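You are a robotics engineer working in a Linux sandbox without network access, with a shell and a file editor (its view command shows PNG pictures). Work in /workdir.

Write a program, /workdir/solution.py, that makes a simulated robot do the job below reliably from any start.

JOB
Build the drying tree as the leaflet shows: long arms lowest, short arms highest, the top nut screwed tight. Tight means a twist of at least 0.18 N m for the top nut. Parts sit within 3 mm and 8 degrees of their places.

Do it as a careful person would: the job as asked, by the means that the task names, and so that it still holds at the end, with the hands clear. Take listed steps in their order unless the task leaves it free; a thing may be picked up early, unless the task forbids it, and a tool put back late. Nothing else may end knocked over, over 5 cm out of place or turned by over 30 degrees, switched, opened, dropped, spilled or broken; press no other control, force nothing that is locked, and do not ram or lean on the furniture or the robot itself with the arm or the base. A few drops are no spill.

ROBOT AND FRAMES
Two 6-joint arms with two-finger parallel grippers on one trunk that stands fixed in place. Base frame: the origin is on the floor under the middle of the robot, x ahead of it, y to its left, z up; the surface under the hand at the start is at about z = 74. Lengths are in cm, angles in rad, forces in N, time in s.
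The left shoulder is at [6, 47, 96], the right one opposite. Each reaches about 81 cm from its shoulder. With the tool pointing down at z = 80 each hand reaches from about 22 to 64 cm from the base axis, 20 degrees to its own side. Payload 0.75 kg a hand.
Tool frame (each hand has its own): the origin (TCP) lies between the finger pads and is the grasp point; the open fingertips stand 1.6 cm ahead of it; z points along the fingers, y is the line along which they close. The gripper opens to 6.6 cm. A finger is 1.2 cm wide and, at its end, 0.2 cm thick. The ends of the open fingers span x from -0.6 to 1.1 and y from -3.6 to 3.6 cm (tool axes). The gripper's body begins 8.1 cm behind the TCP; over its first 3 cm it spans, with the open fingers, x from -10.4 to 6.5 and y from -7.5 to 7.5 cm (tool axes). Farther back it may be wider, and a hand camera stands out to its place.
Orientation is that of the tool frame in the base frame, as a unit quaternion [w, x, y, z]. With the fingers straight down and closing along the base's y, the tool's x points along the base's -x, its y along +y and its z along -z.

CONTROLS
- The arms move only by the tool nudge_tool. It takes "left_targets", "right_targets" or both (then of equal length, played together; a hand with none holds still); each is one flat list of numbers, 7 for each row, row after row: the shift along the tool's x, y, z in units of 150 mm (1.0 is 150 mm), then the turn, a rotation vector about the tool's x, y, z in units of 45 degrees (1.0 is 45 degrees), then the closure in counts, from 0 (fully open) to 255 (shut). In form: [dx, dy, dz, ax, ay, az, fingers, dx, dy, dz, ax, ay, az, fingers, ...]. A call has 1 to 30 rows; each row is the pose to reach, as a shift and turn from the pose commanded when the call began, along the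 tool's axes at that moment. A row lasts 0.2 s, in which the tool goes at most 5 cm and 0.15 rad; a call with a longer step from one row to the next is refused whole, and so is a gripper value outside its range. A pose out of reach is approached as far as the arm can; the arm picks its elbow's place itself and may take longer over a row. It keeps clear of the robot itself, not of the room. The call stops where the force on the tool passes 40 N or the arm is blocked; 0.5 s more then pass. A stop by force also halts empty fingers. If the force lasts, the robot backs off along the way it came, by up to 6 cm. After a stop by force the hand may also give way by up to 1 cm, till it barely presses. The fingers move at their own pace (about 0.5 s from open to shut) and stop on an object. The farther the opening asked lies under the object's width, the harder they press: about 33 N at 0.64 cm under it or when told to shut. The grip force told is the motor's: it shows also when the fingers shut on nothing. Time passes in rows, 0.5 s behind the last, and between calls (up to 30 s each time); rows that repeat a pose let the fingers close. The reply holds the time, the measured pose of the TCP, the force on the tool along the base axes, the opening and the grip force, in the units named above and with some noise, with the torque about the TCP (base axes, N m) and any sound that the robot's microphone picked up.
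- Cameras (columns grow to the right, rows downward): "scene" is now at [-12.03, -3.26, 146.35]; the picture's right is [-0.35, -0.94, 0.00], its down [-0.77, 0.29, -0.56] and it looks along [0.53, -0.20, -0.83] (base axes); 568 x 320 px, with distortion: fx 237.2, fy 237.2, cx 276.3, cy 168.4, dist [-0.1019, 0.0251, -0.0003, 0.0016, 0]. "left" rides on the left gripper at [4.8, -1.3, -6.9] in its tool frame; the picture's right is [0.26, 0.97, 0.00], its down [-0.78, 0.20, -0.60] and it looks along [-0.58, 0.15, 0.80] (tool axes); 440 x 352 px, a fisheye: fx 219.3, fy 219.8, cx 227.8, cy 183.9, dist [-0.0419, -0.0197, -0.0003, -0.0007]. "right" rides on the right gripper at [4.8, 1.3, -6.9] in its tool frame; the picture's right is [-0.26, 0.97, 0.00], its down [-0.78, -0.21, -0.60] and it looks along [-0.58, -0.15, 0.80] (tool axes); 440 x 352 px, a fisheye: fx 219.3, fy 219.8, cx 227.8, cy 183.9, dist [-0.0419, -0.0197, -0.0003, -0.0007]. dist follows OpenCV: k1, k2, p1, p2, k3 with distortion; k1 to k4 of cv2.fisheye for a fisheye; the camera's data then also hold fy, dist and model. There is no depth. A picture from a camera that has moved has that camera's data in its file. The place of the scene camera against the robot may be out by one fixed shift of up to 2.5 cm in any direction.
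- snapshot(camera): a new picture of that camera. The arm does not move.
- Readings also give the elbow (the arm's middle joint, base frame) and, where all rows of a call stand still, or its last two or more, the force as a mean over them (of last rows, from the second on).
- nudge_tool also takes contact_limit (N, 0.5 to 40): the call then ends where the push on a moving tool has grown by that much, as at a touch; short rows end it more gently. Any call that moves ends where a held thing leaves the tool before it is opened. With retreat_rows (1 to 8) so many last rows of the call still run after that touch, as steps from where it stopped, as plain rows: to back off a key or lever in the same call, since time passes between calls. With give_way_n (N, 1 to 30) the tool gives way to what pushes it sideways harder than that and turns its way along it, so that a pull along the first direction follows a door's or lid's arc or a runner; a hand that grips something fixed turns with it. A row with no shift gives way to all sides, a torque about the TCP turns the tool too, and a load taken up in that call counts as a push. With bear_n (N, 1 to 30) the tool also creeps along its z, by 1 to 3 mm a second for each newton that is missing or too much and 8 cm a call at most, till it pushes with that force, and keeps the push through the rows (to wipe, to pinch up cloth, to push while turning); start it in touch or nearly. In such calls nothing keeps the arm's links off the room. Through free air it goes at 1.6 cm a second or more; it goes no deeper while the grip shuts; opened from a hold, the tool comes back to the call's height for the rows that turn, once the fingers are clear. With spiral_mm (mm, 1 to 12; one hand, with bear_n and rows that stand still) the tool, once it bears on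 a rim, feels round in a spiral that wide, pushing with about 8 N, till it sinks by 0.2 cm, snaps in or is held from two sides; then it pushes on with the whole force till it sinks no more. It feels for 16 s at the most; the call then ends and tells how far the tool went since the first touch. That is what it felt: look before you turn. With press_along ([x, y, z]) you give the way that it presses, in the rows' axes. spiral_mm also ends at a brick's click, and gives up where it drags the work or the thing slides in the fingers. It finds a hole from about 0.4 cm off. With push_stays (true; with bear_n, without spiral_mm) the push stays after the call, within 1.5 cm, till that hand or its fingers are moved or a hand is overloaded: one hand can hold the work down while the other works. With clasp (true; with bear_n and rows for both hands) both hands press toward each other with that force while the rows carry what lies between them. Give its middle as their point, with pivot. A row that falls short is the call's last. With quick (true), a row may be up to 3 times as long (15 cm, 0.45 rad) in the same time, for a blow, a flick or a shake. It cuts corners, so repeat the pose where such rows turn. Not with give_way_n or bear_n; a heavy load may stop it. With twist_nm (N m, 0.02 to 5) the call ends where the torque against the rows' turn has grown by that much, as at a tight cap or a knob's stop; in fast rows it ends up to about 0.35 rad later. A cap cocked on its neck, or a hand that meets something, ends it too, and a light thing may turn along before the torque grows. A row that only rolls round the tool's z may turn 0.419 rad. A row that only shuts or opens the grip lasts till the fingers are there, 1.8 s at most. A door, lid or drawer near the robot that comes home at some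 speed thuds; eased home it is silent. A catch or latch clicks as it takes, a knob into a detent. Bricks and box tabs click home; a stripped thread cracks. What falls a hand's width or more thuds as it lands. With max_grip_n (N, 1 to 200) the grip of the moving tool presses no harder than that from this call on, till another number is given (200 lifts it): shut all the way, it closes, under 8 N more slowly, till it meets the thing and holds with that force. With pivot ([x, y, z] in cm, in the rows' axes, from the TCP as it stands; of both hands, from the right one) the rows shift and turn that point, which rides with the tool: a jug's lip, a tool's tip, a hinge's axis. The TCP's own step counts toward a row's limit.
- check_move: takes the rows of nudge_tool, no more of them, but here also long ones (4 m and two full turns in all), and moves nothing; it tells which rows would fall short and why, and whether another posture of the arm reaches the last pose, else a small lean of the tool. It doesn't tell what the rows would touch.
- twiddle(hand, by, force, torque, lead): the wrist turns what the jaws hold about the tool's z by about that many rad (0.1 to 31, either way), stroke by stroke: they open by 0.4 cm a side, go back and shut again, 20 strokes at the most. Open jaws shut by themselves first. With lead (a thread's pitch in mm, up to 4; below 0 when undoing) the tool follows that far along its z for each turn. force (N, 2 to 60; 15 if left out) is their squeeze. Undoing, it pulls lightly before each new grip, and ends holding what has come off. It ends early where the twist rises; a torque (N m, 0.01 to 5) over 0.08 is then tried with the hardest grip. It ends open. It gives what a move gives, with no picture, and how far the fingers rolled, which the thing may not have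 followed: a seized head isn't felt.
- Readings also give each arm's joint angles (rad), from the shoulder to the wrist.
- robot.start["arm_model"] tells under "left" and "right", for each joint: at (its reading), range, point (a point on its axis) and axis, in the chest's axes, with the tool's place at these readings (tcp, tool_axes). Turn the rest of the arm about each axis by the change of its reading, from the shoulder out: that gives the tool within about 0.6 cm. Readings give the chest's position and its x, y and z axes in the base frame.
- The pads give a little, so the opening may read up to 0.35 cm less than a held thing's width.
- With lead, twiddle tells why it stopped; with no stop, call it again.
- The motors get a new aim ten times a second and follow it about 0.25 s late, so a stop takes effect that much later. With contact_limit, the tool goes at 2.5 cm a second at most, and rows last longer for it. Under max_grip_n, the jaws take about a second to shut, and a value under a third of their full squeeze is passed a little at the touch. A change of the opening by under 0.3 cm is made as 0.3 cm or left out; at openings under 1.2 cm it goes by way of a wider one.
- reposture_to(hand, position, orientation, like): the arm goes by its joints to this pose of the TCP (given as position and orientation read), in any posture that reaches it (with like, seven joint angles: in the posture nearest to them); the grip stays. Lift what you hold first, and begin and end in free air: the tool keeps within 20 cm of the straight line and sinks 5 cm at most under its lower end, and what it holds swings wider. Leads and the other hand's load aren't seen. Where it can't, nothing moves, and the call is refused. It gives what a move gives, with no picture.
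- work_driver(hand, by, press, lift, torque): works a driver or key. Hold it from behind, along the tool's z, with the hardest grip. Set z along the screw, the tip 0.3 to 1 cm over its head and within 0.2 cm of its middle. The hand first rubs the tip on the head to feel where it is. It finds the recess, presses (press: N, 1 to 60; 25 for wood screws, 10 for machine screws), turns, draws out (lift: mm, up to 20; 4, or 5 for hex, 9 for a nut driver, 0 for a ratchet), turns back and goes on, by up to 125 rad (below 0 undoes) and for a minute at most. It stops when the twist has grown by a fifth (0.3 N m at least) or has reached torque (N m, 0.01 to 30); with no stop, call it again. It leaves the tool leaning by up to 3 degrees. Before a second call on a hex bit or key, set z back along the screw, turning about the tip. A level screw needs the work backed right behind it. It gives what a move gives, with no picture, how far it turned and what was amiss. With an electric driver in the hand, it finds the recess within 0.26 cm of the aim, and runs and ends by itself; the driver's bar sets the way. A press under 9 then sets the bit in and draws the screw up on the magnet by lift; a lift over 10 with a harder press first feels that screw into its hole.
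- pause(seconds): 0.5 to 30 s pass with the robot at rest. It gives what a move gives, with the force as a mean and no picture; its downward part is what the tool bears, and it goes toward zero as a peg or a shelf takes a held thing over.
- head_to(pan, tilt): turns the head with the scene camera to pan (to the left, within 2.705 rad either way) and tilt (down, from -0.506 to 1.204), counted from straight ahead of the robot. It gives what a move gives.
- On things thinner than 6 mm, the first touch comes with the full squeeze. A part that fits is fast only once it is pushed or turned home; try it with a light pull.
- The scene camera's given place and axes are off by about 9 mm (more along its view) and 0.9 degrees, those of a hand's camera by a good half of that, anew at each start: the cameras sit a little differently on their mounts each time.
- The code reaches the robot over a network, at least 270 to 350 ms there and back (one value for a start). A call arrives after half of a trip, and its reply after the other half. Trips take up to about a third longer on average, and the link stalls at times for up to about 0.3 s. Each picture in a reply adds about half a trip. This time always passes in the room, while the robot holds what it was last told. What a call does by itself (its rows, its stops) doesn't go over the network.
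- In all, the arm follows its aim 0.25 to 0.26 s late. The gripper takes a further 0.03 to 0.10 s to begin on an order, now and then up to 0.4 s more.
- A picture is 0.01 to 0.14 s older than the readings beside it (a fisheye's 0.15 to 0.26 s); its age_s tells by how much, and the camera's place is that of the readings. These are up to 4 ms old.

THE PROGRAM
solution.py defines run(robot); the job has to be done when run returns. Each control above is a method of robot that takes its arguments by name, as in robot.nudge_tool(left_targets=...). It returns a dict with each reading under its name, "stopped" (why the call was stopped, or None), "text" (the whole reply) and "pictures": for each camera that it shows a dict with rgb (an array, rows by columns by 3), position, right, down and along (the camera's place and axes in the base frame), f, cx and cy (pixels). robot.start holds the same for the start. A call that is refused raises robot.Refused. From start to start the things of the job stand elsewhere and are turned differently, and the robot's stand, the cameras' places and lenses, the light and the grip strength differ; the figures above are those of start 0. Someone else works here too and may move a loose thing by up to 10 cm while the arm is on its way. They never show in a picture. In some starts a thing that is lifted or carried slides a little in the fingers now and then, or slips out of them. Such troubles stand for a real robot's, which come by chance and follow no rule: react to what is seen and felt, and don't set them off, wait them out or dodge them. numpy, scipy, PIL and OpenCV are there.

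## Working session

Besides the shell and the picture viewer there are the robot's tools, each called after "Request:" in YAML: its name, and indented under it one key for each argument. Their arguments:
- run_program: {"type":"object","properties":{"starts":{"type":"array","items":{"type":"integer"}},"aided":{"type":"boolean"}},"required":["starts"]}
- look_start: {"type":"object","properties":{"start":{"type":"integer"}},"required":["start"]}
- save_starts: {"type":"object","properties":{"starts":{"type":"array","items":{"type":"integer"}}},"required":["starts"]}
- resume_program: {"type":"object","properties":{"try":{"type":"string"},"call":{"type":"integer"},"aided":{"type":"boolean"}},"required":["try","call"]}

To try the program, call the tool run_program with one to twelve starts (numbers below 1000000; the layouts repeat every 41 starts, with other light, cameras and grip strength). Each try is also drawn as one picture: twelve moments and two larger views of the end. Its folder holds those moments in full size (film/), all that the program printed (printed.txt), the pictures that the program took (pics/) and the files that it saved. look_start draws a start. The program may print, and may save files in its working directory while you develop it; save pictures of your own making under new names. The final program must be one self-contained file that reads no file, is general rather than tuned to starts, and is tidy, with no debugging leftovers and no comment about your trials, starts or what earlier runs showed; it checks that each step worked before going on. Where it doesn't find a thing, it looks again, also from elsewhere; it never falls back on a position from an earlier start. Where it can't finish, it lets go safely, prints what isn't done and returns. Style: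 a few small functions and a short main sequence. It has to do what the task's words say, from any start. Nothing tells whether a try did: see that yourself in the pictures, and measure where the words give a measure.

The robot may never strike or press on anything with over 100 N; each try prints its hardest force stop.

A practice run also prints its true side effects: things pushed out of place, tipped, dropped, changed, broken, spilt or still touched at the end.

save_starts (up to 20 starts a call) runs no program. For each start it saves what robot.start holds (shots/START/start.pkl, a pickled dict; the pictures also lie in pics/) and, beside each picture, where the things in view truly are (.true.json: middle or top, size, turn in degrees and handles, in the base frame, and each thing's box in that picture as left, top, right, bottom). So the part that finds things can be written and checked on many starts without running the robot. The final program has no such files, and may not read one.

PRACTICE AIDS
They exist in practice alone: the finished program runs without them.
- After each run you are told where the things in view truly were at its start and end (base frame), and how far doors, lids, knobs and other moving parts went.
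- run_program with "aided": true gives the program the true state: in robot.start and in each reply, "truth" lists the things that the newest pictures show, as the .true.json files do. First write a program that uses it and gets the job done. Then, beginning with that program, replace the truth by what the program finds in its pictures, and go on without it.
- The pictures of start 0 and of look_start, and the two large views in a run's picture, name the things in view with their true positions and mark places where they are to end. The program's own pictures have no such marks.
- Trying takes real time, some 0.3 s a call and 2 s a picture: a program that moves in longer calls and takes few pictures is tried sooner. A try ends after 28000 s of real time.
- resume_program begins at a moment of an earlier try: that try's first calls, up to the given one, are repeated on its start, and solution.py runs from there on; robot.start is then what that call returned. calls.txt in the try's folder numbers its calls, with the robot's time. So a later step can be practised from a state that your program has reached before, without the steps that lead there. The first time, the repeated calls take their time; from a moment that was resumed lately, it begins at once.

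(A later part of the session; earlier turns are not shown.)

```bash
cd /workdir && dev/tr.sh 046_start222 451 492; grep -n "stopped\|force" runs/046_start222/calls.txt | head; ls runs/046_start222; cat src/p8b_handling.py
```

```text
[451] put long arm@58,28,75
[451] take short arm@33,26,75(up -0.0) left tilt 4 w1.2 - at [8.8 0.3 0.6]
[456] near short arm [ 0.02 0.13 -0.06] [ 0.3 0.4 -0.2] share 0.71/1
[460] near short arm [-0.04 0.07 -0. ] [ 0.2 -0.1 -0.5] share 0.77/3
[463] near short arm [ 0.01 0.01 -0.01] [-0.2 -0. 0. ] share 0.75/4
[466] taken pad off [-0.14 -0.14 0. ] turn [ 0. -0.7 0. ] w 1.08
[468] hold share 0.90/1 pad [-0.01 0.01 -0. ] turn [-0. -1.3 -0. ] w 1.08
[468] TROUBLE NoWay: there is no room to put the short arm down <build add_part clear_away set_down best_spot>
[469] hold share 0.89/1 pad [-0. 0. 0.] turn [-0. -0. 0.] w 1.08
[469] TROUBLE NoWay: there is no room to put the short arm down <build recover recover set_down best_spot>
[470] hold share 0.90/1 pad [-0. 0. 0.] turn [-0. -0. -0.] w 1.08
[470] TROUBLE NoWay: there is no room to put the short arm down <build recover recover set_down best_spot>
[471] hold share 0.90/1 pad [-0.01 -0. -0. ] turn [0. 0.2 0. ] w 1.08
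[471] TROUBLE NoWay: there is no room to put the short arm down <build recover recover set_down best_spot>
[472] hold share 0.89/1 pad [-0. 0. -0.] turn [-0. 0. -0.] w 1.08
[472] TROUBLE NoWay: there is no room to put the short arm down <build recover recover set_down best_spot>
[473] hold share 0.88/1 pad [-0. 0. 0.] turn [0. 0.1 0. ] w 1.08
[473] TROUBLE NoWay: there is no room to put the short arm down <build recover recover set_down best_spot>
[474] hold share 0.90/1 pad [-0.01 0. -0. ] turn [-0. 0.2 0. ] w 1.08
[478] hold share 0.87/1 pad [-0.04 0.03 0.01] turn [ 0. -0. 0.1] w 1.08
[490] put short arm@47,32,75(up 0.0)
calls.txt
film
film.png
log.pkl
pics
printed.txt
solution.py
start.pkl
states.pkl
trace.txt


# ------------------------------------------------------------------ taking and passing a part

def lookalikes(part):
    """Moves after which most of a part's edges lie where they did."""
    slides = [pose((far, 0, 0)) for far in (-1.6, -0.8, 0.8, 1.6) if "arm" in part.kind]
    turns = [spin(2, k * np.pi / 8) for k in (-1, 1, 2) if part.shape.turns == 4]
    return [part.T @ move @ inverse(part.T) for move in slides + turns]


def find_near(scene, part, views, its_leeway):
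    """Corrects a part's pose by some pictures from close by; the newest of them must show it, too."""
    guesses = [nudged(np.eye(4), part.middle, step) for step in scene.chance.multivariate_normal(np.zeros(6), its_leeway, 24)]
    best = refit([part], views, its_leeway, scene.parts, lookalikes(part), guesses)
    if best.share < 0.42 or not best.still_there:
        raise Lost(part, "is not where it was seen")
    part.T = best.parts[0].T


def close_views(scene, hand, spots, first, margin):
    """A picture of some spots, with two more from a little aside, or from far enough to see past the dish."""
    far = 14 if hand.held and hand.held.kind == "dish" else 5
    asides = [hand.tool @ pose(step) for step in scene.chance.uniform((-far, -far, -4), (far, far, 1), (600, 3))]
    return [first] + look_over(scene, hand, spots + 0.2 * unit(first.eye - spots), 2, asides, [first], margin, apart=3)


def examine(scene, hand, part, its_leeway):
    """Corrects the pose of the part before a hand, by pictures from there and from aside; gives the pictures."""
    first = scene.look(hand)
    find_near(scene, part, [first], its_leeway)
    views = close_views(scene, hand, part.skin, first, 1.8)
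    find_near(scene, part, views, its_leeway)
    return views


def squared(hold, grip):
    """The pose nearest to a hold in which the part lies flat between the pads."""
    return nudged(grip.hold, PAD, screw(pose(-PAD) @ hold @ inverse(grip.hold) @ pose(PAD)) * [1, 0, 1, 0, 1, 0])


def take(scene, hand, part, grip, its_leeway):
    """Looks at a part from close by, closes the jaws on it and checks that they hold it."""
    def before(far):
        posture = joints_for(hand.side, part.surfaced @ inverse(grip.hold))
        if Space(scene, hand, [part]).fitted(grip.width + SPARE).clearance(posture) < -0.3:
            raise NoWay(f"the {part.kind} cannot be taken as it lies now")
        return backed(part.T @ inverse(grip.hold), far)

    if hand.closure:
        hand.jaws(OPEN, max_grip_n=200)
    travel(scene, hand, joints_for(hand.side, before(4.5)))
    views = examine(scene, hand, part, its_leeway)
    if length(gap(hand.tool, before(4.5)) * [1, 1, 1, 8, 8, 8]) > 2:
        travel(scene, hand, joints_for(hand.side, before(4.5)), 1.2)
    hand.closure = 255 * max(1 - (grip.width + SPARE) / OPEN, 0)
    hand.glide(before(2.4), speed=0.6)
    find_near(scene, part, views + [scene.look(hand)], its_leeway)
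    hand.glide(before(1.0), speed=0.6)
    if hand.settle(before(0) @ pose(PAD), pose(PAD)):
        hand.jaws(0)
    if abs(hand.width + 0.09 - grip.width) > min(0.1 + 0.06 * grip.width, 0.3):
        hand.jaws(grip.width + SPARE)
        hand.glide(backed(hand.tool, 4), speed=1)
        raise Lost(part, "was missed by the jaws")
    hand.held, hand.grip, hand.hold = part, grip, squared(inverse(hand.tool) @ part.T, grip)


def let_go(hand, spare=1.0, far=3.5):
    """Opens the jaws a little and draws back."""
    hand.held = None
    hand.relax()
    hand.jaws(hand.grip.width + spare)
    hand.glide(backed(hand.tool, far), speed=0.8)


def take_from_table(scene, hand, part, grip):
    scene.tries.update([(part, hand), (part, hand, grip)])
    park(scene, hand.fellow)
    take(scene, hand, part, grip, leeway((0.8, 0.8, 0.25), 0.15 if part.fallen == 1 else (0.02, 0.02, 0.1)))


def check_hold(scene, hand, views):
    """Measures how the part sits in the jaws, if the pictures show that."""
    part = Part(hand.held.kind, squared(hand.hold, hand.grip))
    about_pads = tied([part], PAD, leeway((0.25, 0.03, 0.25), (0, 0.1, 0.005)), 0.3)
    guesses = [nudged(np.eye(4), PAD, step) for step in scene.chance.normal(0, (0.5, 0, 0.5, 0, 0.25, 0), (25, 6))]
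    best = refit([part], [view.inside for view in views], about_pads, (), lookalikes(part) * ("arm" in part.kind), guesses, doubt=6.5)
    hand.hold = (best.parts[0] if best.share > 0.42 else part).T
    hand.held.T = hand.tool @ hand.hold


def best_meeting(scene, giver, work):
    """The giver's posture and the other hand's grip for an easy handover after which the least work is left."""
    taker, part = giver.fellow, giver.held
    wanted = [grip for grip in grips(part.kind) if work(grip) < HOPELESS and room_between(giver, giver.hold, giver.width, grip) > 0.8]
    for _, group in itertools.groupby(sorted(wanted, key=work), lambda grip: work(grip) // HANDOVER):
        if ways := list(itertools.islice(meetings(scene, giver, list(group)), 50)):
            return min(ways, key=lambda way: way[0] + work(way[2]) + scene.tries[part, taker, way[2]])[1:]


def hand_over(scene, giver, work):
    """Passes the held part to the other hand; tells whether it did."""
    taker, part = giver.fellow, giver.held
    for _ in range(3):
        park(scene, taker)
        check_hold(scene, giver, [scene.look(giver)])
        posture, grip = best_meeting(scene, giver, work) or (None, None)
        if grip is None:
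            break
        scene.tries[part, taker, grip] += 1
        try:
            travel(scene, giver, posture)
            check_hold(scene, giver, [scene.look(giver)])
            take(scene, taker, part, grip, leeway(0.5, 0.03))
        except (Lost, NoWay):
            if not giver.held:
                raise
            continue
        let_go(giver, SPARE)
        park(scene, giver)
        return True
    return False


# ------------------------------------------------------------------ fitting a part onto another

SEARCH = [(0, 0)] * 2 + [0.1 * np.sqrt(1 + 0.7 * k) * spin(2, 2.4 * k)[:2, 0] for k in range(30)]


def places_on(base, kind):
    """Where a part belongs on its base, in every way that it fits; the nut belongs where its thread takes."""
    if "arm" in kind:
        return HOLES
    height = {"dish": 1.2, "hub": 7.5, "nut": 10.3}.get(kind, 3.0 if base.kind == "foot" else 9.5)
    count = SHAPES[kind].turns or 12
    return [pose((0, 0, height), (0, 0, ("post" in kind) * np.pi / 4 + 2 * np.pi * k / count)) for k in range(count)]


def mouths_of(base, kind):
    """How high over its place a part meets each rim that it has to pass, the highest first."""
    tops = base.shape.high[::-1, -1] - places_on(base, kind)[0][2, 3]
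    return [1.8] if "arm" in kind else list(tops[tops > 0.5])


def stem_at(scene, seat):
    """The parts of the tree's stem that are next to a point."""
    return [part for part in scene.tree if "arm" not in part.kind and Bulk([part]).distance(seat[None]) < 2]


def stem_views(scene, hand, seat, first):
    """Pictures of the stem round a seat."""
    spots = np.vstack([part.skin for part in stem_at(scene, seat)])
    return close_views(scene, hand, spots[(length(spots[:, :2] - seat[:2]) < 3.5) & (spots[:, 2] > seat[2] - 0.45)], first, 1.1)


def measure_stem(scene, hand, base, place, views):
    """Corrects the tree's pose by some pictures of the stem round a place."""
    seat = (base.T @ place)[:3, 3]
    group, others = stem_at(scene, seat), [part for part in scene.parts if part is not hand.held]
    best = refit(group, views, tied(group, seat, leeway((0.6, 0.6, 0.3), (0.025, 0.025, 0.05))), others,
                 lookalikes(base) * (base.kind == "foot"), map(pose, scene.chance.normal(0, (1, 1, 0), (16, 3))))
    if best.share < 0.4:
        raise Lost(base, "is not where it was seen")
    moved = pose((best.parts[group.index(base)].T @ place)[:3, 3] - seat)
    for part in scene.tree:
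        part.T = best.parts[group.index(part)].T if part in group else moved @ part.T


def line_up(scene, hand, base, place, mouth):
    """Takes the held part over its place, and measures it and its base."""
    travel(scene, hand, joints_for(hand.side, raised(base.T @ place @ inverse(hand.hold), mouth + 1.5)))
    view = scene.look(hand)
    check_hold(scene, hand, [view])
    view.clear = view.inside.without([Part(hand.held.kind, hand.hold)]).clear
    views = stem_views(scene, hand, (base.T @ place)[:3, 3], view)
    measure_stem(scene, hand, base, place, views)
    check_hold(scene, hand, views)
    travel(scene, hand, joints_for(hand.side, raised(base.T @ place @ inverse(hand.hold), mouth + 1.2)), 0.6)


def height_over(goal, hand):
    return (inverse(goal) @ hand.held.T)[2, 3]


def peck(hand, aim):
    """Lifts the held part clear of a rim, sets it straight and lowers it onto an aim; gives where it stops, seen from there."""
    for lead in 0.013 + 0.005 * np.arange(6):
        if height_over(aim, hand) < 0.3:
            hand.dip(aim, hand.hold, -0.45, lead)
    if length(gap(hand.held.T, aim)[3:5]) > 0.045:
        hand.glide(aim @ pose((0, 0, 0.6)), hand.hold, speed=0.3)
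    hand.dip(aim, hand.hold, 0.7, wiggle=0.04)
    return (inverse(aim) @ hand.held.T)[:3, 3]


def slide(hand, goal, wiggles=(0, 0.05, 0.05)):
    """Lowers the held part along the goal's axis; where it sticks, it is wiggled and pushed harder."""
    stalls = 0
    while stalls < 3 and (left := height_over(goal, hand)) > (0.08 if stalls == 0 else -0.3):
        aside = (inverse(goal) @ hand.held.T)[:2, 3] / 2
        to = goal @ pose((*aside, max(left - 0.7, -0.2 if stalls == 0 else left - 0.3)))
        aims = [hand.reachable(hand.toward(to @ spin(2, wiggles[stalls] * way) @ inverse(hand.hold)))
                for way in ((0, 1, 1, 0, -1, -1, 0, 0.5, -0.5, 0, 0) if stalls else (0, 0, 0))]
        lead = FRICTION * np.tanh((aims[-1] - hand.q) / 0.003) + hand.effort(-UP * (1 + 2.5 * stalls), hand.hold)
        hand.play([(hand.q + aims[0]) / 2 + lead] + [aim + lead for aim in aims], pressing=True)
        stalls = stalls + 1 if left - height_over(goal, hand) < 0.1 else 0


def sinks(hand, mouth, level):
    """Urges the held part on where it has begun to drop over a rim; tells whether it gets below a level."""
    here = (inverse(mouth) @ hand.held.T)[:3, 3]
    hand.dip(mouth @ pose(here), hand.hold, 0.5, wiggle=0.04)
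    if height_over(mouth, hand) > level:
        slide(hand, mouth @ pose((*here[:2], level - 0.2)), (0, 0.05, 0.11))
    return height_over(mouth, hand) < level


def thread(hand, mouth):
    """Pecks about with the held part till it drops over a rim; tells whether it did."""
    hand.glide(mouth @ pose((0, 0, 0.6)), hand.hold, speed=0.3)
    heights, level, strays = [], -0.95, 0
    if hand.held.kind == "nut":  # it drops so little that the stud's tip has to be felt first
        heights.append(peck(hand, mouth @ pose((0, 0.6, 0)))[2])
        level = heights[0] - 0.36
    for aside in SEARCH[:32 if hand.held.kind == "dish" else 14]:
        rim = np.clip(np.percentile(heights or [0.1], 75), -0.5, 0.5)
        *astray, height = peck(hand, mouth @ pose((*aside, rim)))
        if height < -0.18 and sinks(hand, mouth, level):
            return length(gap(mouth, hand.held.T)[:2]) < 0.75
        heights.append(rim + height)
        strays += length(astray) > 0.6 or height > 0.6
        if strays > 2:
            break
    return False


def height_left(scene, part, base, place, views):
    """How high a part that was let go sits over its place, measured against the stem; and how well it is borne out there."""
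    seat = (base.T @ place)[:3, 3]
    group = [part, *stem_at(scene, seat)]
    together = tied(group, seat, leeway(0.3, 0.03))
    together[:6, :6] += tied([part], seat, leeway((0.01, 0.01, 0.3), 0.03))
    trials = [Trial(group, [base.T @ place @ pose((0, 0, height)), *(other.T for other in group[1:])], views, together, scene.parts, reach)
              for height, reach in ((0, 4), (0, 9), (0.6, 9), (1.4, 9), (2.4, 9))]
    best = max(trials, key=lambda trial: trial.merit + 3 * (trial in trials[:2]))
    part.T = best.parts[0].T
    return (inverse(best.parts[group.index(base)].T @ place) @ part.T)[2, 3], best.shares[0]


def push_home(scene, hand, base, place):
    """Slides the held part down to its place and lets go; if it sits higher then, it is taken again. Tells whether it is home."""
    part = hand.held
    for _ in range(2):
        slide(hand, base.T @ place)
        *astray, felt = (inverse(base.T @ place) @ part.T)[:3, 3]
        if length(astray) > 0.9 and felt > 0.6:
            break
        let_go(hand)
        views = [scene.look(hand)]
        seen, share = height_left(scene, part, base, place, views)
        if abs(seen) > 0.17 or share < 0.55:
            views = stem_views(scene, hand, (base.T @ place)[:3, 3], views[0])
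            if share < 0.55:
                measure_stem(scene, hand, base, place, views)
            seen, share = height_left(scene, part, base, place, views)
        if share < 0.4 or seen < -0.5:
            raise Lost(part, "has not stayed on the tree")
        if min(seen, np.average([seen, felt], weights=[len(views), 1.5])) < 0.26:
            return True
        take(scene, hand, part, hand.grip, leeway(0.15, 0.02))
    return False


def put_on(scene, hand, base, place):
    """Fits the held part and tells whether that worked; if it is still in the hand, it is lifted clear again."""
    mouths = mouths_of(base, hand.held.kind)
    line_up(scene, hand, base, place, mouths[0])
    try:
        if not all(thread(hand, base.T @ place @ pose((0, 0, mouth))) for mouth in mouths):
            return False
        if hand.held.kind != "nut":
            return push_home(scene, hand, base, place)
        stroke(hand)
        let_go(hand, OPEN, OVER_NUT)
        return True
    finally:
        if hand.held:
            hand.glide(raised(hand.held.T, mouths[0] + 1.3 - height_over(base.T @ place, hand)), hand.hold, speed=0.3)


# ------------------------------------------------------------------ screwing the nut down

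STROKE = 2.0  # the wrist rolls so far to either side
OVER_NUT = 1.7  # the hand lifts so far to roll back
TIGHT = 0.42  # N m; less the wrist's friction, this is still well over the twist that is asked for


def stroke(hand):
    """Turns the nut with a light grip as far as the wrist goes; tells whether it ran free."""
    hand.held = None
    hand.jaws(0, max_grip_n=10)
    return hand.width > 3 and hand.roll(np.clip(STROKE - hand.rolled, 0.1, 2 * STROKE), twist_nm=0.12)


def tighten(hand):
    """Turns the nut with a firm grip, in small steps; tells whether it has come tight."""
    hand.jaws(0, max_grip_n=200)
    twists = [0]
    while len(twists) < 70 and min(twists[-2:]) < TIGHT and hand.width > 3:
        hand.roll(0.015)
        twists.append(hand.twist)
    return min(twists[-2:]) >= TIGHT and hand.width > 3


def reach_round(scene, hand, nut, margin):
    """Sets the open jaws round the nut's knob, rolled back for a stroke; tells whether they got there."""
    def pads(height):
        x, y, _ = nut.middle - hand.shoulder
        return looking(carry(nut.T, 2.6 * UP) + height * UP, np.arctan2(y, x) + STROKE)

    travel(scene, hand, hand.toward(pads(OVER_NUT) @ pose(-PAD)), margin)
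    find_near(scene, nut, [scene.look(hand)], leeway((0.8, 0.8, 0.15), 0.02))
    hand.glide(pads(1.3), pose(PAD))
    hand.glide(pads(0.5), pose(PAD))
    return hand.settle(pads(0), pose(PAD))


def screw_down(scene):
    """Runs the nut down its thread, stroke by stroke, and tightens it when it has met the hub."""
    nut, hub, free = scene.tree[-1], scene.tree[-6], True
    hand = scene.nearest_hand(nut)
    for count in range(24):
        if reach_round(scene, hand, nut, 1.2 if count else 2):
            down = not free and (count > 11 or (inverse(hub.T) @ nut.T)[2, 3] < 2.3)
            scene.tight = down and tighten(hand)
            free = not scene.tight and stroke(hand)
        let_go(hand, OPEN, OVER_NUT)
        if scene.tight:
            return
    raise Trouble("the nut does not come tight")
```

```bash
cd /workdir && cat src/p8a_grips.py src/p7_scene.py
```

```text
# ------------------------------------------------------------------ ways to hold a part

SPARE = 1.6  # how much wider than a part the jaws open to take it

# For each round part: height of the pads, width there, directions, and whether it is fitted by this seat.
SEATS = {"foot": [(2.2, 2.6, 16, True)], "dish": [(1.3, 3.6, 16, True)], "hub": [(1.15, 5.9, 8, True)],
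         "post": [(9.5, 1.2, 4, True), (2.0, 2.6, 24, False), (6.0, 2.6, 24, False)],
         "top post": [(8.95, 1.2, 4, True), (2.0, 2.6, 24, False), (6.0, 2.6, 24, False)],
         "nut": [(2.55, 3.3, 16, False), (0.9, 2.3, 16, False)]}


class Grip:
    """A part's pose in the tool's frame, its width there, and whether it can be fitted, or stood upright, when held so."""

    def __init__(self, hold, width, fits):
        balls = gripper_balls(width + SPARE)
        self.hold, self.width, self.fits = hold, width, fits
        self.stands = (carry(inverse(hold), balls[:, :3])[:, 2] - balls[:, 3]).min() > 0.1


def seats(kind):
    """Where the pads may lie: a frame along whose y they close, the width, the tool's tilts, and if it is for fitting."""
    slight, every = np.arange(-4, 5) * 0.2, np.arange(-15, 17) * np.pi / 16
    if "arm" in kind:
        long = SHAPES[kind].high[0, 0]
        yield pose((0.5, 0, 0.85)), 1.2, slight, True
        for along, roll, flip in itertools.product((3, 5.5, long - 6.5, long - 3.2), range(4), (0, np.pi)):
            yield pose((along, 0, 0.6)) @ spin(0, roll * np.pi / 2) @ pose((0, 0, 0.25), (0, 0, flip)), 1.2, slight, False
    for height, width, count, fits in SEATS.get(kind, ()):
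        for frame in (pose((0, 0, height), (0, 0, 2 * np.pi * k / count)) for k in range(count)):
            for tilt in every:  # a post's body is taken with the very tips, which keeps them off the table
                yield frame @ pose((0.3 * np.sign(tilt) * ("post" in kind and not fits), 0, 0)), width, [tilt], fits
            if kind == "hub":  # by its near end, for a longer reach
                yield frame @ pose((-0.9, 0, 0.1)), width, [-0.6, -0.66, -0.72, -0.8, -0.95], False
            if kind == "nut" and width > 3:  # to be screwed on, it must be held from straight above
                yield frame, width, [0], True


@cache
def grips(kind):
    found = []
    for frame, width, tilts, fits in seats(kind):
        gripper = gripper_balls(width)
        gripper = np.r_[gripper, gripper * [1, -1, 1, 1]][np.tile(gripper[:, 2] < 0, 2)]
        for tilt in tilts:
            hold = inverse(frame @ DOWN @ spin(1, tilt) @ pose(-PAD))
            if (Bulk([Part(kind, hold)]).distance(gripper[:, :3]) - gripper[:, 3]).min() > -0.15:
                found.append(Grip(hold, width, fits and abs(tilt) < 0.81))
    return found


def backed(T, far):
    """A tool pose drawn back along its fingers."""
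    return T @ pose((0, 0, -far))


def strain(space, poses, margins, room=0.0):
    """How awkward it is to be at some tool poses in turn: leaning, near a joint's limit or near things."""
    total = 0.0
    for T, margin in zip(poses, margins):
        q = joints_for(space.hand.side, T)
        if space.hand.room(q) < room or (spare := space.clearance(q) - margin) < 0:
            return np.inf
        total += 2 * max(0.25 - space.hand.room(q), 0) + 0.15 * max(1 - spare, 0)
    return total + 2 * (1 + poses[0][2, 2])


def pickings(scene, part):
    """The ways to pick a part up, easiest first: (strain, hand, grip)."""
    ways, lying = [], part.surfaced
    for hand in scene.hands:
        space = Space(scene, hand, [part], NOTHING)
        for grip in grips(part.kind):
            T = lying @ inverse(grip.hold)
            if T[2, 2] < -0.5:
                poses = T, backed(T, 4.5), raised(T, 3)
                ways.append((strain(space.fitted(grip.width + SPARE), poses, (0.03, 0.7, 0.3)), hand, grip))
    return sorted((way for way in ways if way[0] < np.inf), key=lambda way: way[0])


def placing(space, grip, hold, goals, mouth, slack):
    """The strain of fitting a part that is held so, and the index of the goal at which it is least."""
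    tools, margins = [goal @ inverse(hold) for goal in goals], np.array([0.05, 0.3, 0.8]) - slack
    return min((strain(space.fitted(grip.width + 1), (T, backed(T, 3), raised(T, mouth + 1.5)), margins, 0.08 - slack / 7), k)
               for k, T in enumerate(tools))


def room_between(hand, hold, width, taken):
    """How far a hand's gripper is from the other's, when that takes the same part with a grip."""
    own = gripper_balls(width + 1) @ MIRROR[hand.side]
    its = gripper_balls(min(taken.width + SPARE, OPEN)) @ MIRROR[hand.side] * [1, -1, 1, 1]
    return (cdist(carry(inverse(hold), own[:, :3]), carry(inverse(taken.hold), its[:, :3])) - own[:, 3:] - its[:, 3]).min()


def meetings(scene, giver, wanted):
    """Handovers to some grips of the other hand, over the table's middle: (strain, the giver's posture, grip). Low ones are easier."""
    taker, part, chance = giver.fellow, giver.held, scene.chance
    giving, leaving, taking = Space(scene, giver, other=NOTHING), Space(scene, giver), Space(scene, taker, [part])
    for _ in range(20000):
        place, grip = chance.uniform((30, -32, 82), (58, 32, 124)), wanted[chance.integers(len(wanted))]
        T = looking(place, chance.uniform(-np.pi, np.pi), *chance.normal(0, 0.55, 2)) @ pose(-carry(grip.hold, part.shape.middle))
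        G = T @ grip.hold @ inverse(giver.hold)
        if taker.room(its := joints_for(taker.side, T)) > 0.12 and giver.room(q := joints_for(giver.side, G)) > 0.12 and giving.clearance(q) > 3:
            taking.other, leaving.other = giver.balls(q), taker.balls(its, grip.width)
            total = strain(taking.fitted(grip.width + SPARE), (T, backed(T, 4.5)), (0.6, 1.0))
            if total < np.inf and leaving.fitted(giver.width + SPARE).clearance(joints_for(giver.side, backed(G, 4))) > 1:
                yield total + 0.04 * place[2] - 0.03 * min(giving.clearance(q), 8), q, grip


# ------------------------------------------------------------------ keeping clear of things

PLATE_EDGE, PLATE_TOP = 19.0, 83.5  # the plate that carries the arms
SIDE = 90.0  # the hands stay within this to the left and right, clear of the wall and the next table
NOTHING = np.zeros((0, 4))
BLANKET = (TABLE + 13, np.zeros(SPOTS.shape[:2]))  # covers parts whose place is not known
HIGH = TABLE + 18  # the tool passes over every loose part at this height
BASES = np.array(beads([6], (-47, 47), (86, 93), 10.5))


class Scene:
    """The hands and all that is known of the table: the parts, and other things as (top, distance map)."""

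    def __init__(self, robot):
        self.robot = robot
        self.hands = [Hand(robot, "left"), Hand(robot, "right")]
        self.hands[0].fellow, self.hands[1].fellow = self.hands[::-1]
        self.parts, self.tree, self.tight = [], [], False
        self.planned = []  # the finished tree; while the foot is not at its site, also the way there
        self.tries = Counter()
        self.things = [(TABLE + 30, (66 - SPOTS[..., 0]).clip(0))]
        self.chance = np.random.default_rng(0)

    @property
    def loose(self):
        """The parts that lie about."""
        return [part for part in self.parts if part not in self.tree + [hand.held for hand in self.hands]]

    @property
    def free(self):
        """The map of the spots that are neither in a thing nor next to a tall one."""
        return np.all([distance > 0.05 * (top - TABLE) for top, distance in self.things], axis=0)

    @property
    def holder(self):
        return next((hand for hand in self.hands if hand.held), None)

    def nearest_hand(self, part):
        return min(self.hands, key=lambda hand: length(hand.shoulder - part.middle))

    def imagined(self, parts=(), without=(), things=()):
        """The scene as it would be with some more parts and things, and without some parts."""
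        scene = copy(self)
        scene.parts, scene.things = [part for part in self.parts if part not in without] + [*parts], self.things + [*things]
        return scene

    def look(self, hand):
        """A picture from a hand's camera; what the hand holds is masked out, but shows in the picture's `inside`."""
        view = View(self.robot.snapshot(camera=hand.side)["pictures"][hand.side], hand, hand.fellow.balls())
        if hand.held:
            view, inside = view.without([hand.held]), view.riding()
            view.inside = inside
        return view


class Space:
    """Where one arm may go while the other stands still, or is as given; at first as the hand is now."""

    def __init__(self, scene, hand, ignore=(), other=None):
        self.scene, self.hand = scene, hand
        self.bulk = Bulk([part for part in scene.parts if part is not hand.held and part not in ignore])
        self.other = hand.fellow.balls() if other is None else other
        self.width, self.load = hand.width, carry(hand.hold, hand.held.shape.skin) if hand.held else NOTHING[:, :3]

    def fitted(self, width, load=NOTHING[:, :3]):
        """The same space for a hand with its jaws at some width and some points between them."""
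        space = copy(self)
        space.width, space.load = min(width, OPEN), load
        return space

    def gaps(self, balls, table=True):
        points, cell = balls[:, :3], cell_of(balls)
        x, y, z = points.T
        gaps = [z - TABLE * table, SIDE - abs(y), np.maximum(x - PLATE_EDGE, z - PLATE_TOP), self.bulk.distance(points)]
        gaps += [np.hypot(distance[cell], (z - top).clip(0)) for top, distance in self.scene.things]
        if len(self.other):
            gaps.append((cdist(points, self.other[:, :3]) - self.other[:, 3]).min(1))
        return np.minimum.reduce(gaps) - balls[:, 3]

    def clearance(self, q):
        """How near the arm, or its load, comes to anything; far below zero if the posture is out of reach."""
        if self.hand.room(q) < -0.03:
            return -9.0
        balls = self.hand.balls(q, self.width)
        load = layer(0.1, carry(tool_at(self.hand.side, q), self.load))
        outer, own = np.r_[balls[:-14], load], np.r_[balls[-9:], BASES]
        itself = (cdist(outer[:, :3], own[:, :3]) - own[:, 3] - outer[:, 3:]).min()
        return min(self.gaps(np.r_[balls[:-3], load]).min(), itself)

    def advance(self, start, end, margin):
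        """How far the straight way from one posture to another keeps the margin, as a share of it."""
        far, safe, done = abs(end - start) @ [70, 70, 50, 28, 38, 20] + 1e-9, 0.0, 0.0
        while safe < far:
            spare = self.clearance(start + (end - start) * done / far) - margin
            if spare < 0:
                break
            safe, done = done, min(done + max(1.5 * spare, 0.8), far)
        return safe / far

    def route(self, goal, margin):
        """Postures that lead to the goal, a long way high up; the margin is given up only where there is no other way."""
        long = length(gap(self.hand.tool, tool_at(self.hand.side, goal))[:2]) > 13
        first, last = (self.way_out(q, margin, long) for q in (self.hand.read.clip(JOINT_LOW, JOINT_HIGH) + self.hand.offset, goal))
        if self.clearance(first[-1]) < 0.1:
            first = self.least_bad_way_out(first[-1])
        for share in (1, 0.7, 0.4):
            its_margin = min(share * margin, *(self.clearance(end[-1]) - 0.05 for end in (first, last)))
            if its_margin > 0 and (middle := self.search(first[-1], last[-1], its_margin)):
                return first[1:] + self.shortened(middle, its_margin) + last[-2::-1]
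        raise NoWay(f"no free way for the {self.hand.side} hand")

    def way_out(self, q, margin, climb):
        """From a posture that is low or near something, a straight move to one that is not."""
        tight, T = self.clearance(q), tool_at(self.hand.side, q)
        ways = (UP, unit(UP - T[:3, 2]), -T[:3, 2], *np.eye(3)[:2], *-np.eye(3)[:2])
        steps = [way * (HIGH - T[2, 3]) / way[2] for way in ways if climb and way[2] > 0.5 and T[2, 3] < HIGH - 2]
        for step in steps + [far * way for far in (2, 4, 7) for way in ways if tight < margin + 0.6 * climb]:
            end = joints_for(self.hand.side, pose(step) @ T)
            if self.clearance(end) > margin * (1 + 0.3 * climb) and self.advance(q, end, min(tight, 1) - 0.15) == 1:
                return [q, end]
        return [q]

    def least_bad_way_out(self, q):
        """From a posture that seems to touch something, the straight move that frees it best."""
        T = tool_at(self.hand.side, q)
        ends = [self.hand.toward(pose(far * unit(UP - lean * T[:3, 2] + aside)) @ T)
                for far in (4, 8) for lean in (0, 3) for aside in (0, *np.eye(3)[:2], *-np.eye(3)[:2])]
        ends += [end + self.scene.chance.normal(0, (0.03, 0.06, 0.06, 0.1, 0.1, 0.2)) for end in ends * 4]
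        return [q, max(map(self.hand.reachable, ends),
                       key=lambda end: sum(min(self.clearance(between), 0.5) for between in np.linspace(q, end, 9)))]

    def search(self, start, goal, margin):
        """A free way between two postures: straight, over things, or by two trees of random steps that grow together."""
        def grow(tree, aim):
            path = min(tree, key=lambda path: length(path[-1] - aim))
            share = self.advance(path[-1], aim, margin)
            if share == 1 or share * length(aim - path[-1]) > 0.08:
                tree.append(path + [aim if share == 1 else path[-1] + 0.8 * share * (aim - path[-1])])
                return tree[-1][-1]

        for lift in np.outer((0, 0.1, 0.2, 0.35, 0.5), np.eye(6)[1]):
            path = [start, start - lift, goal - lift, goal]
            if all(self.advance(a, b, margin) == 1 for a, b in zip(path, path[1:])):
                return path
        chance, side, trees, new = self.scene.chance, self.hand.side, [[[start]], [[goal]]], goal
        for turn in range(500):
            tree = trees[turn % 2]
            if new is not None and grow(tree, new) is new:
                return trees[0][-1] + trees[1][-1][-2::-1]
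            place = chance.uniform((20, -65, 90), (55, 10, 125)) * MIRROR[side].diagonal()[:3]
            aims = (joints_for(side, looking(place, chance.uniform(-3, 3), *chance.normal(0, 0.6, 2))),
                    tree[chance.integers(len(tree))][-1] + chance.normal(0, (0.3, 0.3, 0.3, 0.6, 0.5, 0.8)))
            new = grow(tree, aims[chance.integers(2)])

    def shortened(self, path, margin):
        for skip in range(len(path) - 1, 1, -1):
            for k in range(len(path) - skip):
                if self.advance(path[k], path[k + skip], margin) == 1:
                    return self.shortened(path[:k + 1] + path[k + skip:], margin)
        return path[1:]


def travel(scene, hand, goal, margin=2.0):
    for posture in Space(scene, hand).route(goal, margin):
        hand.follow([posture])


def park(scene, hand):
    """Takes a hand out to its own side."""
    mirror = MIRROR[hand.side]
    for height in (100, 108):
        q = joints_for(hand.side, mirror @ looking((32, -60, height), -0.4) @ mirror)
        if abs(q - hand.q).max() < 0.1:
            return
        if Space(scene, hand).clearance(q) > 2:
            return travel(scene, hand, q)


# ------------------------------------------------------------------ choosing where to look from

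GAZE = spin(1, 0.3)  # turns the tool so that the picture's free middle points along z


def insight(view, T, spots, bulk):
    """What a picture from the camera pose T tells of each spot: a 3 x 3 information matrix."""
    sight = spots - T[:3, 3]
    seen = pick_out(view.clear, view.project(spots, T)) * ~bulk.hides(spots, T[:3, 3], 0).any(1)
    way = unit(sight)
    return (seen * np.minimum(1, (22 / length(sight)) ** 2))[:, None, None] * (np.eye(3) - way[:, None] * way[..., None])


def facing(scene, hand, spots, distances, rises=(0.7, 1.5)):
    """Random tool poses from which the camera looks at one of the spots."""
    chance = scene.chance
    for _ in range(6000):
        gaze = looking(spots[chance.integers(len(spots))], chance.uniform(-np.pi, np.pi), np.pi / 2 - chance.uniform(*rises))
        yield gaze @ pose((0, 0, -chance.uniform(*distances))) @ spin(2, chance.normal(0, 0.5)) @ GAZE @ pose(-hand.mount[:3, 3])


def viewpoints(scene, hand, spots, count, poses, known, margin, apart):
    """Those postures for some tool poses from which the camera adds most to what known pictures tell of the spots."""
    space, choices = Space(scene, hand), []
    blank = known[0] if hand.held and known else hand.blank
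    for T in poses:
        q = joints_for(hand.side, T)
        eye = T @ hand.mount
        if hand.room(q) > 0.08 and eye[0, 3] > PLATE_EDGE and space.clearance(q) > margin:
            sight = insight(blank, eye, spots, space.bulk)
            way = unit(spots - eye[:3, 3])
            along = np.einsum("sk,bk->sb", way, space.other[:, :3] - eye[:3, 3]).clip(0, length(spots - eye[:3, 3])[:, None])
            blocked = (length(eye[:3, 3] + along[..., None] * way[:, None] - space.other[:, :3]) < space.other[:, 3] + 0.5).any(1)
            choices.append((q, sight * ~blocked[:, None, None], eye[:3, 3]))
            if len(choices) >= 120 + 30 * count:
                break
    told, chosen = sum((insight(view, view.T, spots, space.bulk) for view in known), 0.15 * np.eye(3)), []
    while choices and len(chosen) < count:
        q, sight, eye = max(choices, key=lambda choice: np.log(np.linalg.det(told + choice[1])).mean())
        told, chosen = told + sight, chosen + [q]
        choices = [choice for choice in choices if length(choice[2] - eye) > apart]
    return chosen


def look_over(scene, hand, spots, count, poses=None, known=(), margin=3.0, apart=10.0):
    """Pictures of some spots from several sides."""
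    poses = poses or facing(scene, hand, spots, (24, 32))
    postures, views = viewpoints(scene, hand, spots, count, poses, known, margin, apart), []
    while postures:
        with suppress(NoWay):
            travel(scene, hand, postures.pop(np.argmin([abs(q - hand.q).max() for q in postures])), 0.7 * margin)
            views.append(scene.look(hand))
    return views


def look_round(scene, spots, count, known=()):
    """Pictures of some spots on the table, from high up; each hand takes its own side and the middle."""
    views = []
    for hand in scene.hands:
        hand.jaws(OPEN)
        park(scene, hand)
    for hand in scene.hands:
        own = spots[carry(MIRROR[hand.side], spots)[:, 1] < 20]
        if len(own) > 0.2 * len(spots):
            views += look_over(scene.imagined(things=[BLANKET]), hand, own, count, known=[*known, *views])
            park(scene, hand)
    return views


# ------------------------------------------------------------------ keeping track of the parts

WHOLE_TABLE = layer(TABLE + 1.5, np.mgrid[22:76:4, -74:75:4].reshape(2, -1).T)


def survey(scene):
    """Calibrates the hands and finds all parts and obstacles; what is unclear is looked at again."""
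    hands, parts, views = scene.hands, scene.parts, look_round(scene, WHOLE_TABLE, 13)
    for hand in hands:
        own = [view for view in views if view.hand is hand]
        hand.white, hand.vivid = palette(own)
        hand.mount = true_mount(own)
    rough = rough_offsets(hands, views)
    for doubt in (0.5, 0.2):
        find_parts(views, parts, groups=("foot", "dish", "hub"))
        calibrate(hands, parts + [part for part in rough if part.kind in missing(parts)], views, doubt)
    for _ in range(3):
        parts[:] = [part for part in parts if "arm" not in part.kind]
        spots = unexplained(views, parts)
        views += look_round(scene, np.r_[spots[spots[:, 0] < 68], WHOLE_TABLE[::3]], 6, views)
        calibrate(hands, parts, views, 0.2)
        scene.things = obstacles(views, parts)
        find_parts(views, parts, scene.free)
        if not missing(parts):
            break
    calibrate(hands, parts, views, 0.2)
    scene.things = obstacles(views, parts)


def find_tree(scene, views):
    """Corrects the pose of the tree, which may have been pushed."""
    tree, about = scene.tree, scene.tree[0].T[:3, 3]
    guesses = [nudged(np.eye(4), about, np.r_[found.T[:2, 3] - about[:2], 0, turn * UP])
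               for found in round_parts(upright([tree[:2][-1].kind], views, scene.loose, scene.free), views, scene.loose)[:1]
               for turn in np.arange(-4, 4) * np.pi / 16]
    best = refit(tree, best_views(about, views, 5), tied(tree, about, leeway((1, 1, 0.2), (0.01, 0.01, 0.2))), scene.parts,
                 guesses=guesses, view_leeway=VIEW_LEEWAY)
    for part, found in zip(tree, best.parts if best.share > 0.4 else ()):
        part.T = found.T


def look_again(scene, place=None):
    """Looks round a place, then over the whole table: forgets the loose parts that have gone and finds the missing ones."""
    near = [] if place is None else [(WHOLE_TABLE[length(WHOLE_TABLE[:, :2] - place[:2]) < 15], 5)]
    for spots, count in [*near, (WHOLE_TABLE, 13)]:
        views = look_round(scene, spots, count) if len(spots) else []
        shown = [part for part in scene.loose if views and cdist(spots, [part.middle]).min() < 10]
        if shown:
            calibrate(scene.hands, shown, views, 0.02, scene.tree)
        if scene.tree and len(best_views(scene.tree[0].middle, views, 3)) == 3:
            find_tree(scene, views)
        for part in shown:
            good, seen, _ = support(part, best_views(part.middle, views, 6), scene.parts)
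            if good < 0.4 * seen - 10:
                scene.parts.remove(part)
        find_parts(views, scene.parts, scene.free, stances=(upright, toppled))
        if views and not missing(scene.parts):
            break
```

```bash
cd /workdir && cat dev/logbot.py dev/lib.py; cat src/p2_shapes.py; grep -n -i "stop" runs/046_start222/calls.txt | head
```

```text
# ---- dev only
import pickle, time, traceback, sys
np.set_printoptions(suppress=True, linewidth=200, precision=2)
class LogRobot:
    def __init__(s, r, start=None, base=0): s.r = r; s.start = start or r.start; s.Refused = r.Refused; s.log = []; s.base = base; s.states = {}; s.views = []
    def __getattr__(s, name):
        def f(**k):
            r = getattr(s.r, name)(**k); s.log.append((name, k, {**r, 'pictures': {c: {**p, 'rgb': None} for c, p in r.get('pictures', {}).items()}})); return r
        return f
    @property
    def clock(s): return next((l[2]['clock'] for l in s.log[::-1] if 'clock' in l[2]), 0)
    @property
    def n(s): return s.base + len(s.log)
    def save(s):
        pickle.dump(s.log, open('log.pkl', 'wb')); pickle.dump(s.start, open('start.pkl', 'wb')); pickle.dump(s.states, open('states.pkl', 'wb'))
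HAND_KEYS = ('offset', 'lead', 'closure', 'mount', 'white', 'vivid', 'read', 'width', 'hold', 'force', 'grip')
def state_of(scene):
    scene = getattr(scene.robot, '__dict__', {}).get('scene', scene)
    ix = lambda p: None if p is None else scene.parts.index(p)
    return dict(hands=[{**{k: getattr(h, k) for k in HAND_KEYS}, 'grip': h.grip and (h.grip.hold, h.grip.width, h.grip.fits), 'held': ix(h.held)} for h in scene.hands], parts=[(p.kind, p.T.copy()) for p in scene.parts],
                tree=[ix(p) for p in scene.tree], things=scene.things, planned=[(p.kind, p.T) for p in scene.planned[len(scene.tree):]])
def mark(scene, label=''):
    scene.robot.states[scene.robot.n] = state_of(scene)
    if label: print(f'[{scene.robot.n}] {label}')
def set_state(scene, st):
    scene.parts = [Part(k, T) for k, T in st['parts']]; scene.tree = [scene.parts[i] for i in st['tree']]; scene.things = st['things']
    scene.planned = scene.tree + [Part(*p) for p in st.get('planned', [])]
    for h, d in zip(scene.hands, st['hands']):
        for k in HAND_KEYS: setattr(h, k, d.get(k))
        h.vivid = h.vivid or 1; h.grip = h.grip and Grip(*h.grip); h.held = None if d['held'] is None else scene.parts[d['held']]
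def restored(robot, run, n):
    folder = f'/workdir/runs/{run}/'
    scene = Scene(LogRobot(robot, pickle.load(open(folder + 'start.pkl', 'rb')), n)); set_state(scene, pickle.load(open(folder + 'states.pkl', 'rb'))[n]); return scene
_look = Scene.look
def _logged_look(s, h):
    v = _look(s, h); mark(s); v.n = s.robot.n; return v
Scene.look = _logged_look
def guarded(scene, fn):
    t = time.time(); scene.robot.scene = scene
    try: fn(scene)
    except Exception: traceback.print_exc(limit=-4, file=sys.stdout)
    import resource
    mark(scene, f'end; real {time.time() - t:.0f} s, cpu {time.process_time():.0f} s, {resource.getrusage(0).ru_maxrss >> 10} MB'); scene.robot.save()
import glob,pickle,sys,time
sys.path.insert(0,'/workdir/dev')
from mont import load,mont,crop
for _f in sorted(glob.glob('/workdir/src/p[1-9]*.py')): exec(compile(open(_f).read(),_f,'exec'))
np.set_printoptions(suppress=True,linewidth=200,precision=2)
class Stub:
    def __init__(s,run): s.start=pickle.load(open(f'/workdir/runs/{run}/start.pkl','rb'))
def overlay(view,parts,others=(),s=2,box=None,rot=True,mask=True):
    rgb=np.uint8(view.rgb.clip(0,255)); im=np.ascontiguousarray(rgb[...,::-1])
    if mask: im=np.uint8(im*np.where(view.clear[...,None]>.5,1,[1,1,.6])+np.where(view.clear[...,None]>.5,0,[40,0,0]).clip(0,255-im))
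    box=box or (0,0,440,352); im=cv2.resize(im[box[1]:box[3],box[0]:box[2]],None,fx=s,fy=s,interpolation=cv2.INTER_CUBIC)
    for p in parts:
        for u,v in (view.project(outline_of(p,view,others)[0])-box[:2]+.5)*s-.5: cv2.circle(im,(int(round(u*4)),int(round(v*4))),2,(0,0,255),-1,cv2.LINE_AA,2)
    return np.ascontiguousarray(im[::-1,::-1]) if rot else im
NAMES={'drying tree foot':'foot','drip dish':'dish','threaded top post':'top post','top nut':'nut'}
def truth_of(L):
    T={}
    for n,k,r in L:
        for t in r.get('truth',[]): T[(t['name'],tuple(t['centre']))]=t
    return list(T.values())
def survey_views(run):
    L=load(run); R=Stub(run); hands=[Hand(R,s) for s in ('left','right')]
    pics=[(hands[k['camera']=='right'],r['pictures'][k['camera']]) for n,k,r in L if n=='snapshot' and k['camera']!='scene']
    for h in hands:
        vs=[View(p,h) for g,p in pics if g is h]; h.white,h.vivid=palette(vs); h.mount=true_mount(vs)
    return L,hands,[View(p,h) for h,p in pics]
def truth_parts(L,kinds=('foot','dish','hub','post','top post','nut')):
    out=[]
    for t in truth_of(L):
        k=NAMES.get(t['name'],t['name'])
        if k in kinds: out.append(Part(k,pose([*t['centre'][:2],TABLE],(0,0,np.radians(t['yaw'])))))
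    return out
def topmap(parts,share=None,s=2):
    im=np.zeros((190*s,391*s,3),np.uint8) if share is None else cv2.resize(np.uint8(np.clip(share,0,1)*255),None,fx=s,fy=s,interpolation=cv2.INTER_NEAREST)
    for p in parts:
        for x,y in ((carry(p.T,p.shape.points[::2])[:,:2]-CORNER)/CELL+.5)*s:
            if 0<=x<190*s and 0<=y<391*s: im[int(x),int(y)]=(255,255,255)
    return np.ascontiguousarray(im[::-1,::-1])
def compare(P,L):
    out=[]
    for t in truth_of(L):
        k=NAMES.get(t['name'],t['name']); c=[p for p in P if p.kind==k]
        if k not in SHAPES: continue
        if not c: out.append(f'MISSING {k}'); continue
        p=min(c,key=lambda p:length(p.middle-t['centre'])); d=p.middle-t['centre']; tilt=np.degrees(np.arccos(np.clip(p.T[2,2],-1,1)))
        yaw=(np.degrees(np.arctan2(p.T[1,0],p.T[0,0]))-t['yaw']-45*('post' in k)); per=360/max(p.shape.turns,1); yaw=(yaw+per/2)%per-per/2 if p.shape.turns else 0
        if length(d[:2])>1.8 or abs(d[2])>.35 or abs(tilt-t['tilt'])>8 or abs(yaw)>7: out.append(f"BAD {k} {t['centre']} d={d} tilt {tilt:.0f}/{t['tilt']} yaw {yaw:.0f}")
    return out
def session(run):
    """scene factory for a logged run: at(n) -> (scene, view or None)"""
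    ns=globals(); L=load(run); S=pickle.load(open(f'/workdir/runs/{run}/states.pkl','rb')); base=max(S)-len(L); R=Stub(run)
    def at(n):
        sc=Scene(R); set_state(sc,S[n]); name,k,r=L[n-base-1]; v=None
        if name=='snapshot': h=sc.hands[k['camera']=='right']; sc.robot=type('R',(),{'snapshot':staticmethod(lambda camera:r)}); v=sc.look(h)
        return sc,v
    return L,S,base,at
exec(open('/workdir/dev/t0.py').read())
_s=open('/workdir/dev/logbot.py').read(); exec(_s[:_s.index('_look = Scene.look')])
def surveyed(run):
    L,hands,views=survey_views(run); S=pickle.load(open(f'/workdir/runs/{run}/states.pkl','rb')); st=S[max(S)]
    for h,d in zip(hands,st['hands']): h.offset=d['offset']
    for v in views: v.place()
    return L,hands,views,[Part(*p) for p in st['parts']]
def shot(v,parts=(),others=(),held=None,box=(130,90,330,290),s=3,label=''):
    im=overlay(v,parts,others,s=s,box=box,mask=False); H,W=im.shape[:2]
    if held:
        for u,w in (v.inside.project(outline_of(held,v.inside)[0])-box[:2]+.5)*s-.5: cv2.circle(im,(W-1-int(round(u)),H-1-int(round(w))),1,(255,0,0),-1)
    cv2.putText(im,str(label),(4,20),0,.7,(0,255,255),2); return im
def snaps(L,base,a,b): return [n for n in range(max(a,base+1),min(b,base+len(L))+1) if L[n-base-1][0]=='snapshot']


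# ------------------------------------------------------------------ the shapes of the parts

def ring(radius, corners=32):
    angles = (np.arange(corners) + 0.5) * 2 * np.pi / corners
    return np.c_[np.cos(angles), np.sin(angles)] * radius / np.cos(np.pi / corners)


def square(long, wide=None, middle=(0, 0)):
    return np.array([[1, 1], [-1, 1], [-1, -1], [1, -1]]) * [long / 2, (wide or long) / 2] + middle


def layer(height, outline):
    return np.c_[outline, np.full(len(outline), height)]


UP = np.array([0.0, 0, 1])
SLABS = np.array([spin(2, k * np.pi / 8)[:3, 0] for k in range(8)] + [UP])


class Shape:
    """Convex solids, each a stack of (height, outline), and the rims of hollows in the first one.

    A solid's bulk is where its slabs cross. Its edges are sampled: place, direction and the two faces.
    The samples of a long edge weigh less, as they err alike. Each solid's edges may be eased with a radius.
    """

    def __init__(self, colour, solids, hollows=(), turns=4, eased=(0, 0, 0)):
        self.colour, self.turns = colour, turns
        solids = [[layer(*level) for level in solid] for solid in solids]
        spans = [np.vstack(solid) @ SLABS.T for solid in solids]
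        self.low, self.high = np.array([s.min(0) for s in spans]), np.array([s.max(0) for s in spans])
        edges = [(*edge, k) for k, solid in enumerate(solids) for edge in self.edges_of(solid)]
        for rim in (layer(*hollow) for hollow in hollows):
            edges += [(a, b, UP, unit(np.cross(UP, b - a)), False, 0) for a, b in zip(rim, np.roll(rim, -1, 0))]
        samples = [(a + (b - a) * (i + 0.5) / n, unit(b - a), 15 / (15 + n), *rest) for a, b, *rest in edges
                   for n in [max(1, round(length(b - a) / 0.25))] for i in range(n)]
        self.points, self.along, self.weight, self.face, self.next_face, self.rounded, self.solid = map(np.array, zip(*samples))
        self.eased = np.array(eased)[self.solid, None]
        self.middle = (self.points.min(0) + self.points.max(0)) / 2
        self.inner = np.array([np.vstack(solid).mean(0) for solid in solids])
        self.skin = self.points[np.unique(np.round(self.points / 0.9), axis=0, return_index=True)[1]]

    @staticmethod
    def edges_of(layers):
        sides = [unit(np.cross(np.roll(a, -1, 0) - a, b - a)) for a, b in zip(layers, layers[1:])]
        caps = np.tile(UP, (len(layers[0]), 1))
        for corners, below, above in zip(layers, [-caps] + sides, sides + [caps]):
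            yield from zip(corners, np.roll(corners, -1, 0), below, above, (below * above).sum(1) > 0.6)
        for a, b, side in zip(layers, layers[1:], sides):
            yield from zip(a, b, np.roll(side, 1, 0), side, itertools.repeat(len(a) > 8))


def column(outline, bottom, top):
    return [(bottom, outline), (top, outline)]


def arm_shape(long):
    """Its origin is where the peg leaves the bar; the bar runs along x."""
    return Shape("wood", [column(square(long, 1.2, (long / 2 - 0.6, 0)), 0, 1.2),
                          [(-1.8, square(0.55))] + column(square(0.9), -1.55, 0),
                          column(square(0.98, 0.94, (long - 1.1, 0)), 1.2, 2.1)], turns=1, eased=(0.09, 0, 0.09))


HOLES = [spin(2, k * np.pi / 2) @ pose((2.06, 0, 2.0)) for k in range(4)]
SHAPES = {
    "foot": Shape("dark", [column(ring(8, 64), 0, 0.9) + [(1.2, ring(7.7, 64))], column(ring(1.3), 1.2, 3.0), column(square(1.2), 3.0, 5.8)]),
    "dish": Shape("green", [[(0, ring(6.6, 64)), (1.4, ring(7.1, 64))]],
                  [(1.4, ring(6.4, 64)), (1.7, ring(1.8)), (1.7, ring(1.35))], turns=0),
    "post": Shape("pale", [column(ring(1.3), 0, 7.5), column(square(1.2), 7.5, 12.3)], eased=(0, 0.06)),
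    "top post": Shape("metal", [column(ring(1.3), 0, 7.5), column(square(1.16), 7.5, 9.55), column(ring(0.4, 16), 9.55, 10.9)]),
    "hub": Shape("green", [column(ring(2.95, 8), 0, 2.0)],
                 [(2.0, square(1.24))] + [(2.0, square(0.93, 0.93, hole[:2, 3])) for hole in HOLES]),
    "nut": Shape("green", [column(ring(1.15), 0, 1.95), column(ring(1.7), 1.95, 3.15) + [(3.7, ring(1.2))]], turns=0),
    "long arm": arm_shape(18.6), "medium arm": arm_shape(15.6), "short arm": arm_shape(12.6),
}
ARMS = ["long arm", "medium arm", "short arm"]
ORDER = ["foot", "dish", "post", "hub", *["long arm"] * 4, "post", "hub", *["medium arm"] * 4,
         "top post", "hub", *["short arm"] * 4, "nut"]


def rests(kind):
    """The ways in which a part may rest on the table."""
    shape, side = SHAPES[kind], np.pi / 2
    if "arm" in kind:
        turns = [spin(0, side), spin(0, -side), spin(1, 1.85 / shape.high[0, 0]), spin(0, np.pi) @ spin(1, 0.9 / shape.high[0, 0])]
    else:
        turns = [spin(1, lean) for lean in {"foot": [0], "dish": [0], "nut": [0, 1.3, side, np.pi]}.get(kind, [0, side])]
    return [raised(T, TABLE - carry(T, shape.points)[:, 2].min()) for T in turns]


class Part:
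    def __init__(self, kind, T):
        self.kind, self.shape, self.T = kind, SHAPES[kind], T

    @property
    def middle(self):
        return carry(self.T, self.shape.middle)

    @property
    def skin(self):
        return carry(self.T, self.shape.skin)

    @property
    def fallen(self):
        """0 for an arm or an upright part, 1 for a part on its side and 2 for one on its head."""
        return ("arm" not in self.kind) * round(1 - self.T[2, 2])

    @property
    def surfaced(self):
        """Its pose, raised where it seems sunk into the table."""
        return raised(self.T, max(TABLE - self.skin[:, 2].min(), 0))


class Bulk:
    """The space that some parts take up."""

    def __init__(self, parts):
        self.axes, self.low, self.high = np.zeros((0, 9, 3)), np.zeros((0, 9)), np.zeros((0, 9))
        for part in parts:
            axes = SLABS @ part.T[:3, :3].T
            self.axes = np.r_[self.axes, [axes] * len(part.shape.low)]
            self.low = np.r_[self.low, part.shape.low + axes @ part.T[:3, 3]]
            self.high = np.r_[self.high, part.shape.high + axes @ part.T[:3, 3]]

    def across(self, points):
        return (points @ self.axes.reshape(-1, 3).T).reshape(len(points), *self.low.shape)

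    def distance(self, points):
        """How far at least each point is from the nearest solid; below zero it is inside."""
        at = self.across(points)
        return np.maximum(self.low - at, at - self.high).max(2).min(1, initial=99)

    def hides(self, points, eye, margin):
        """Which solid, grown by the margin, stands between which point and the eye."""
        at = self.across(points)
        way = self.across(eye[None]) - at + 1e-9
        first, second = (self.low - margin - at) / way, (self.high + margin - at) / way
        return np.minimum(first, second).max(2).clip(0) < np.maximum(first, second).min(2).clip(None, 1)
```

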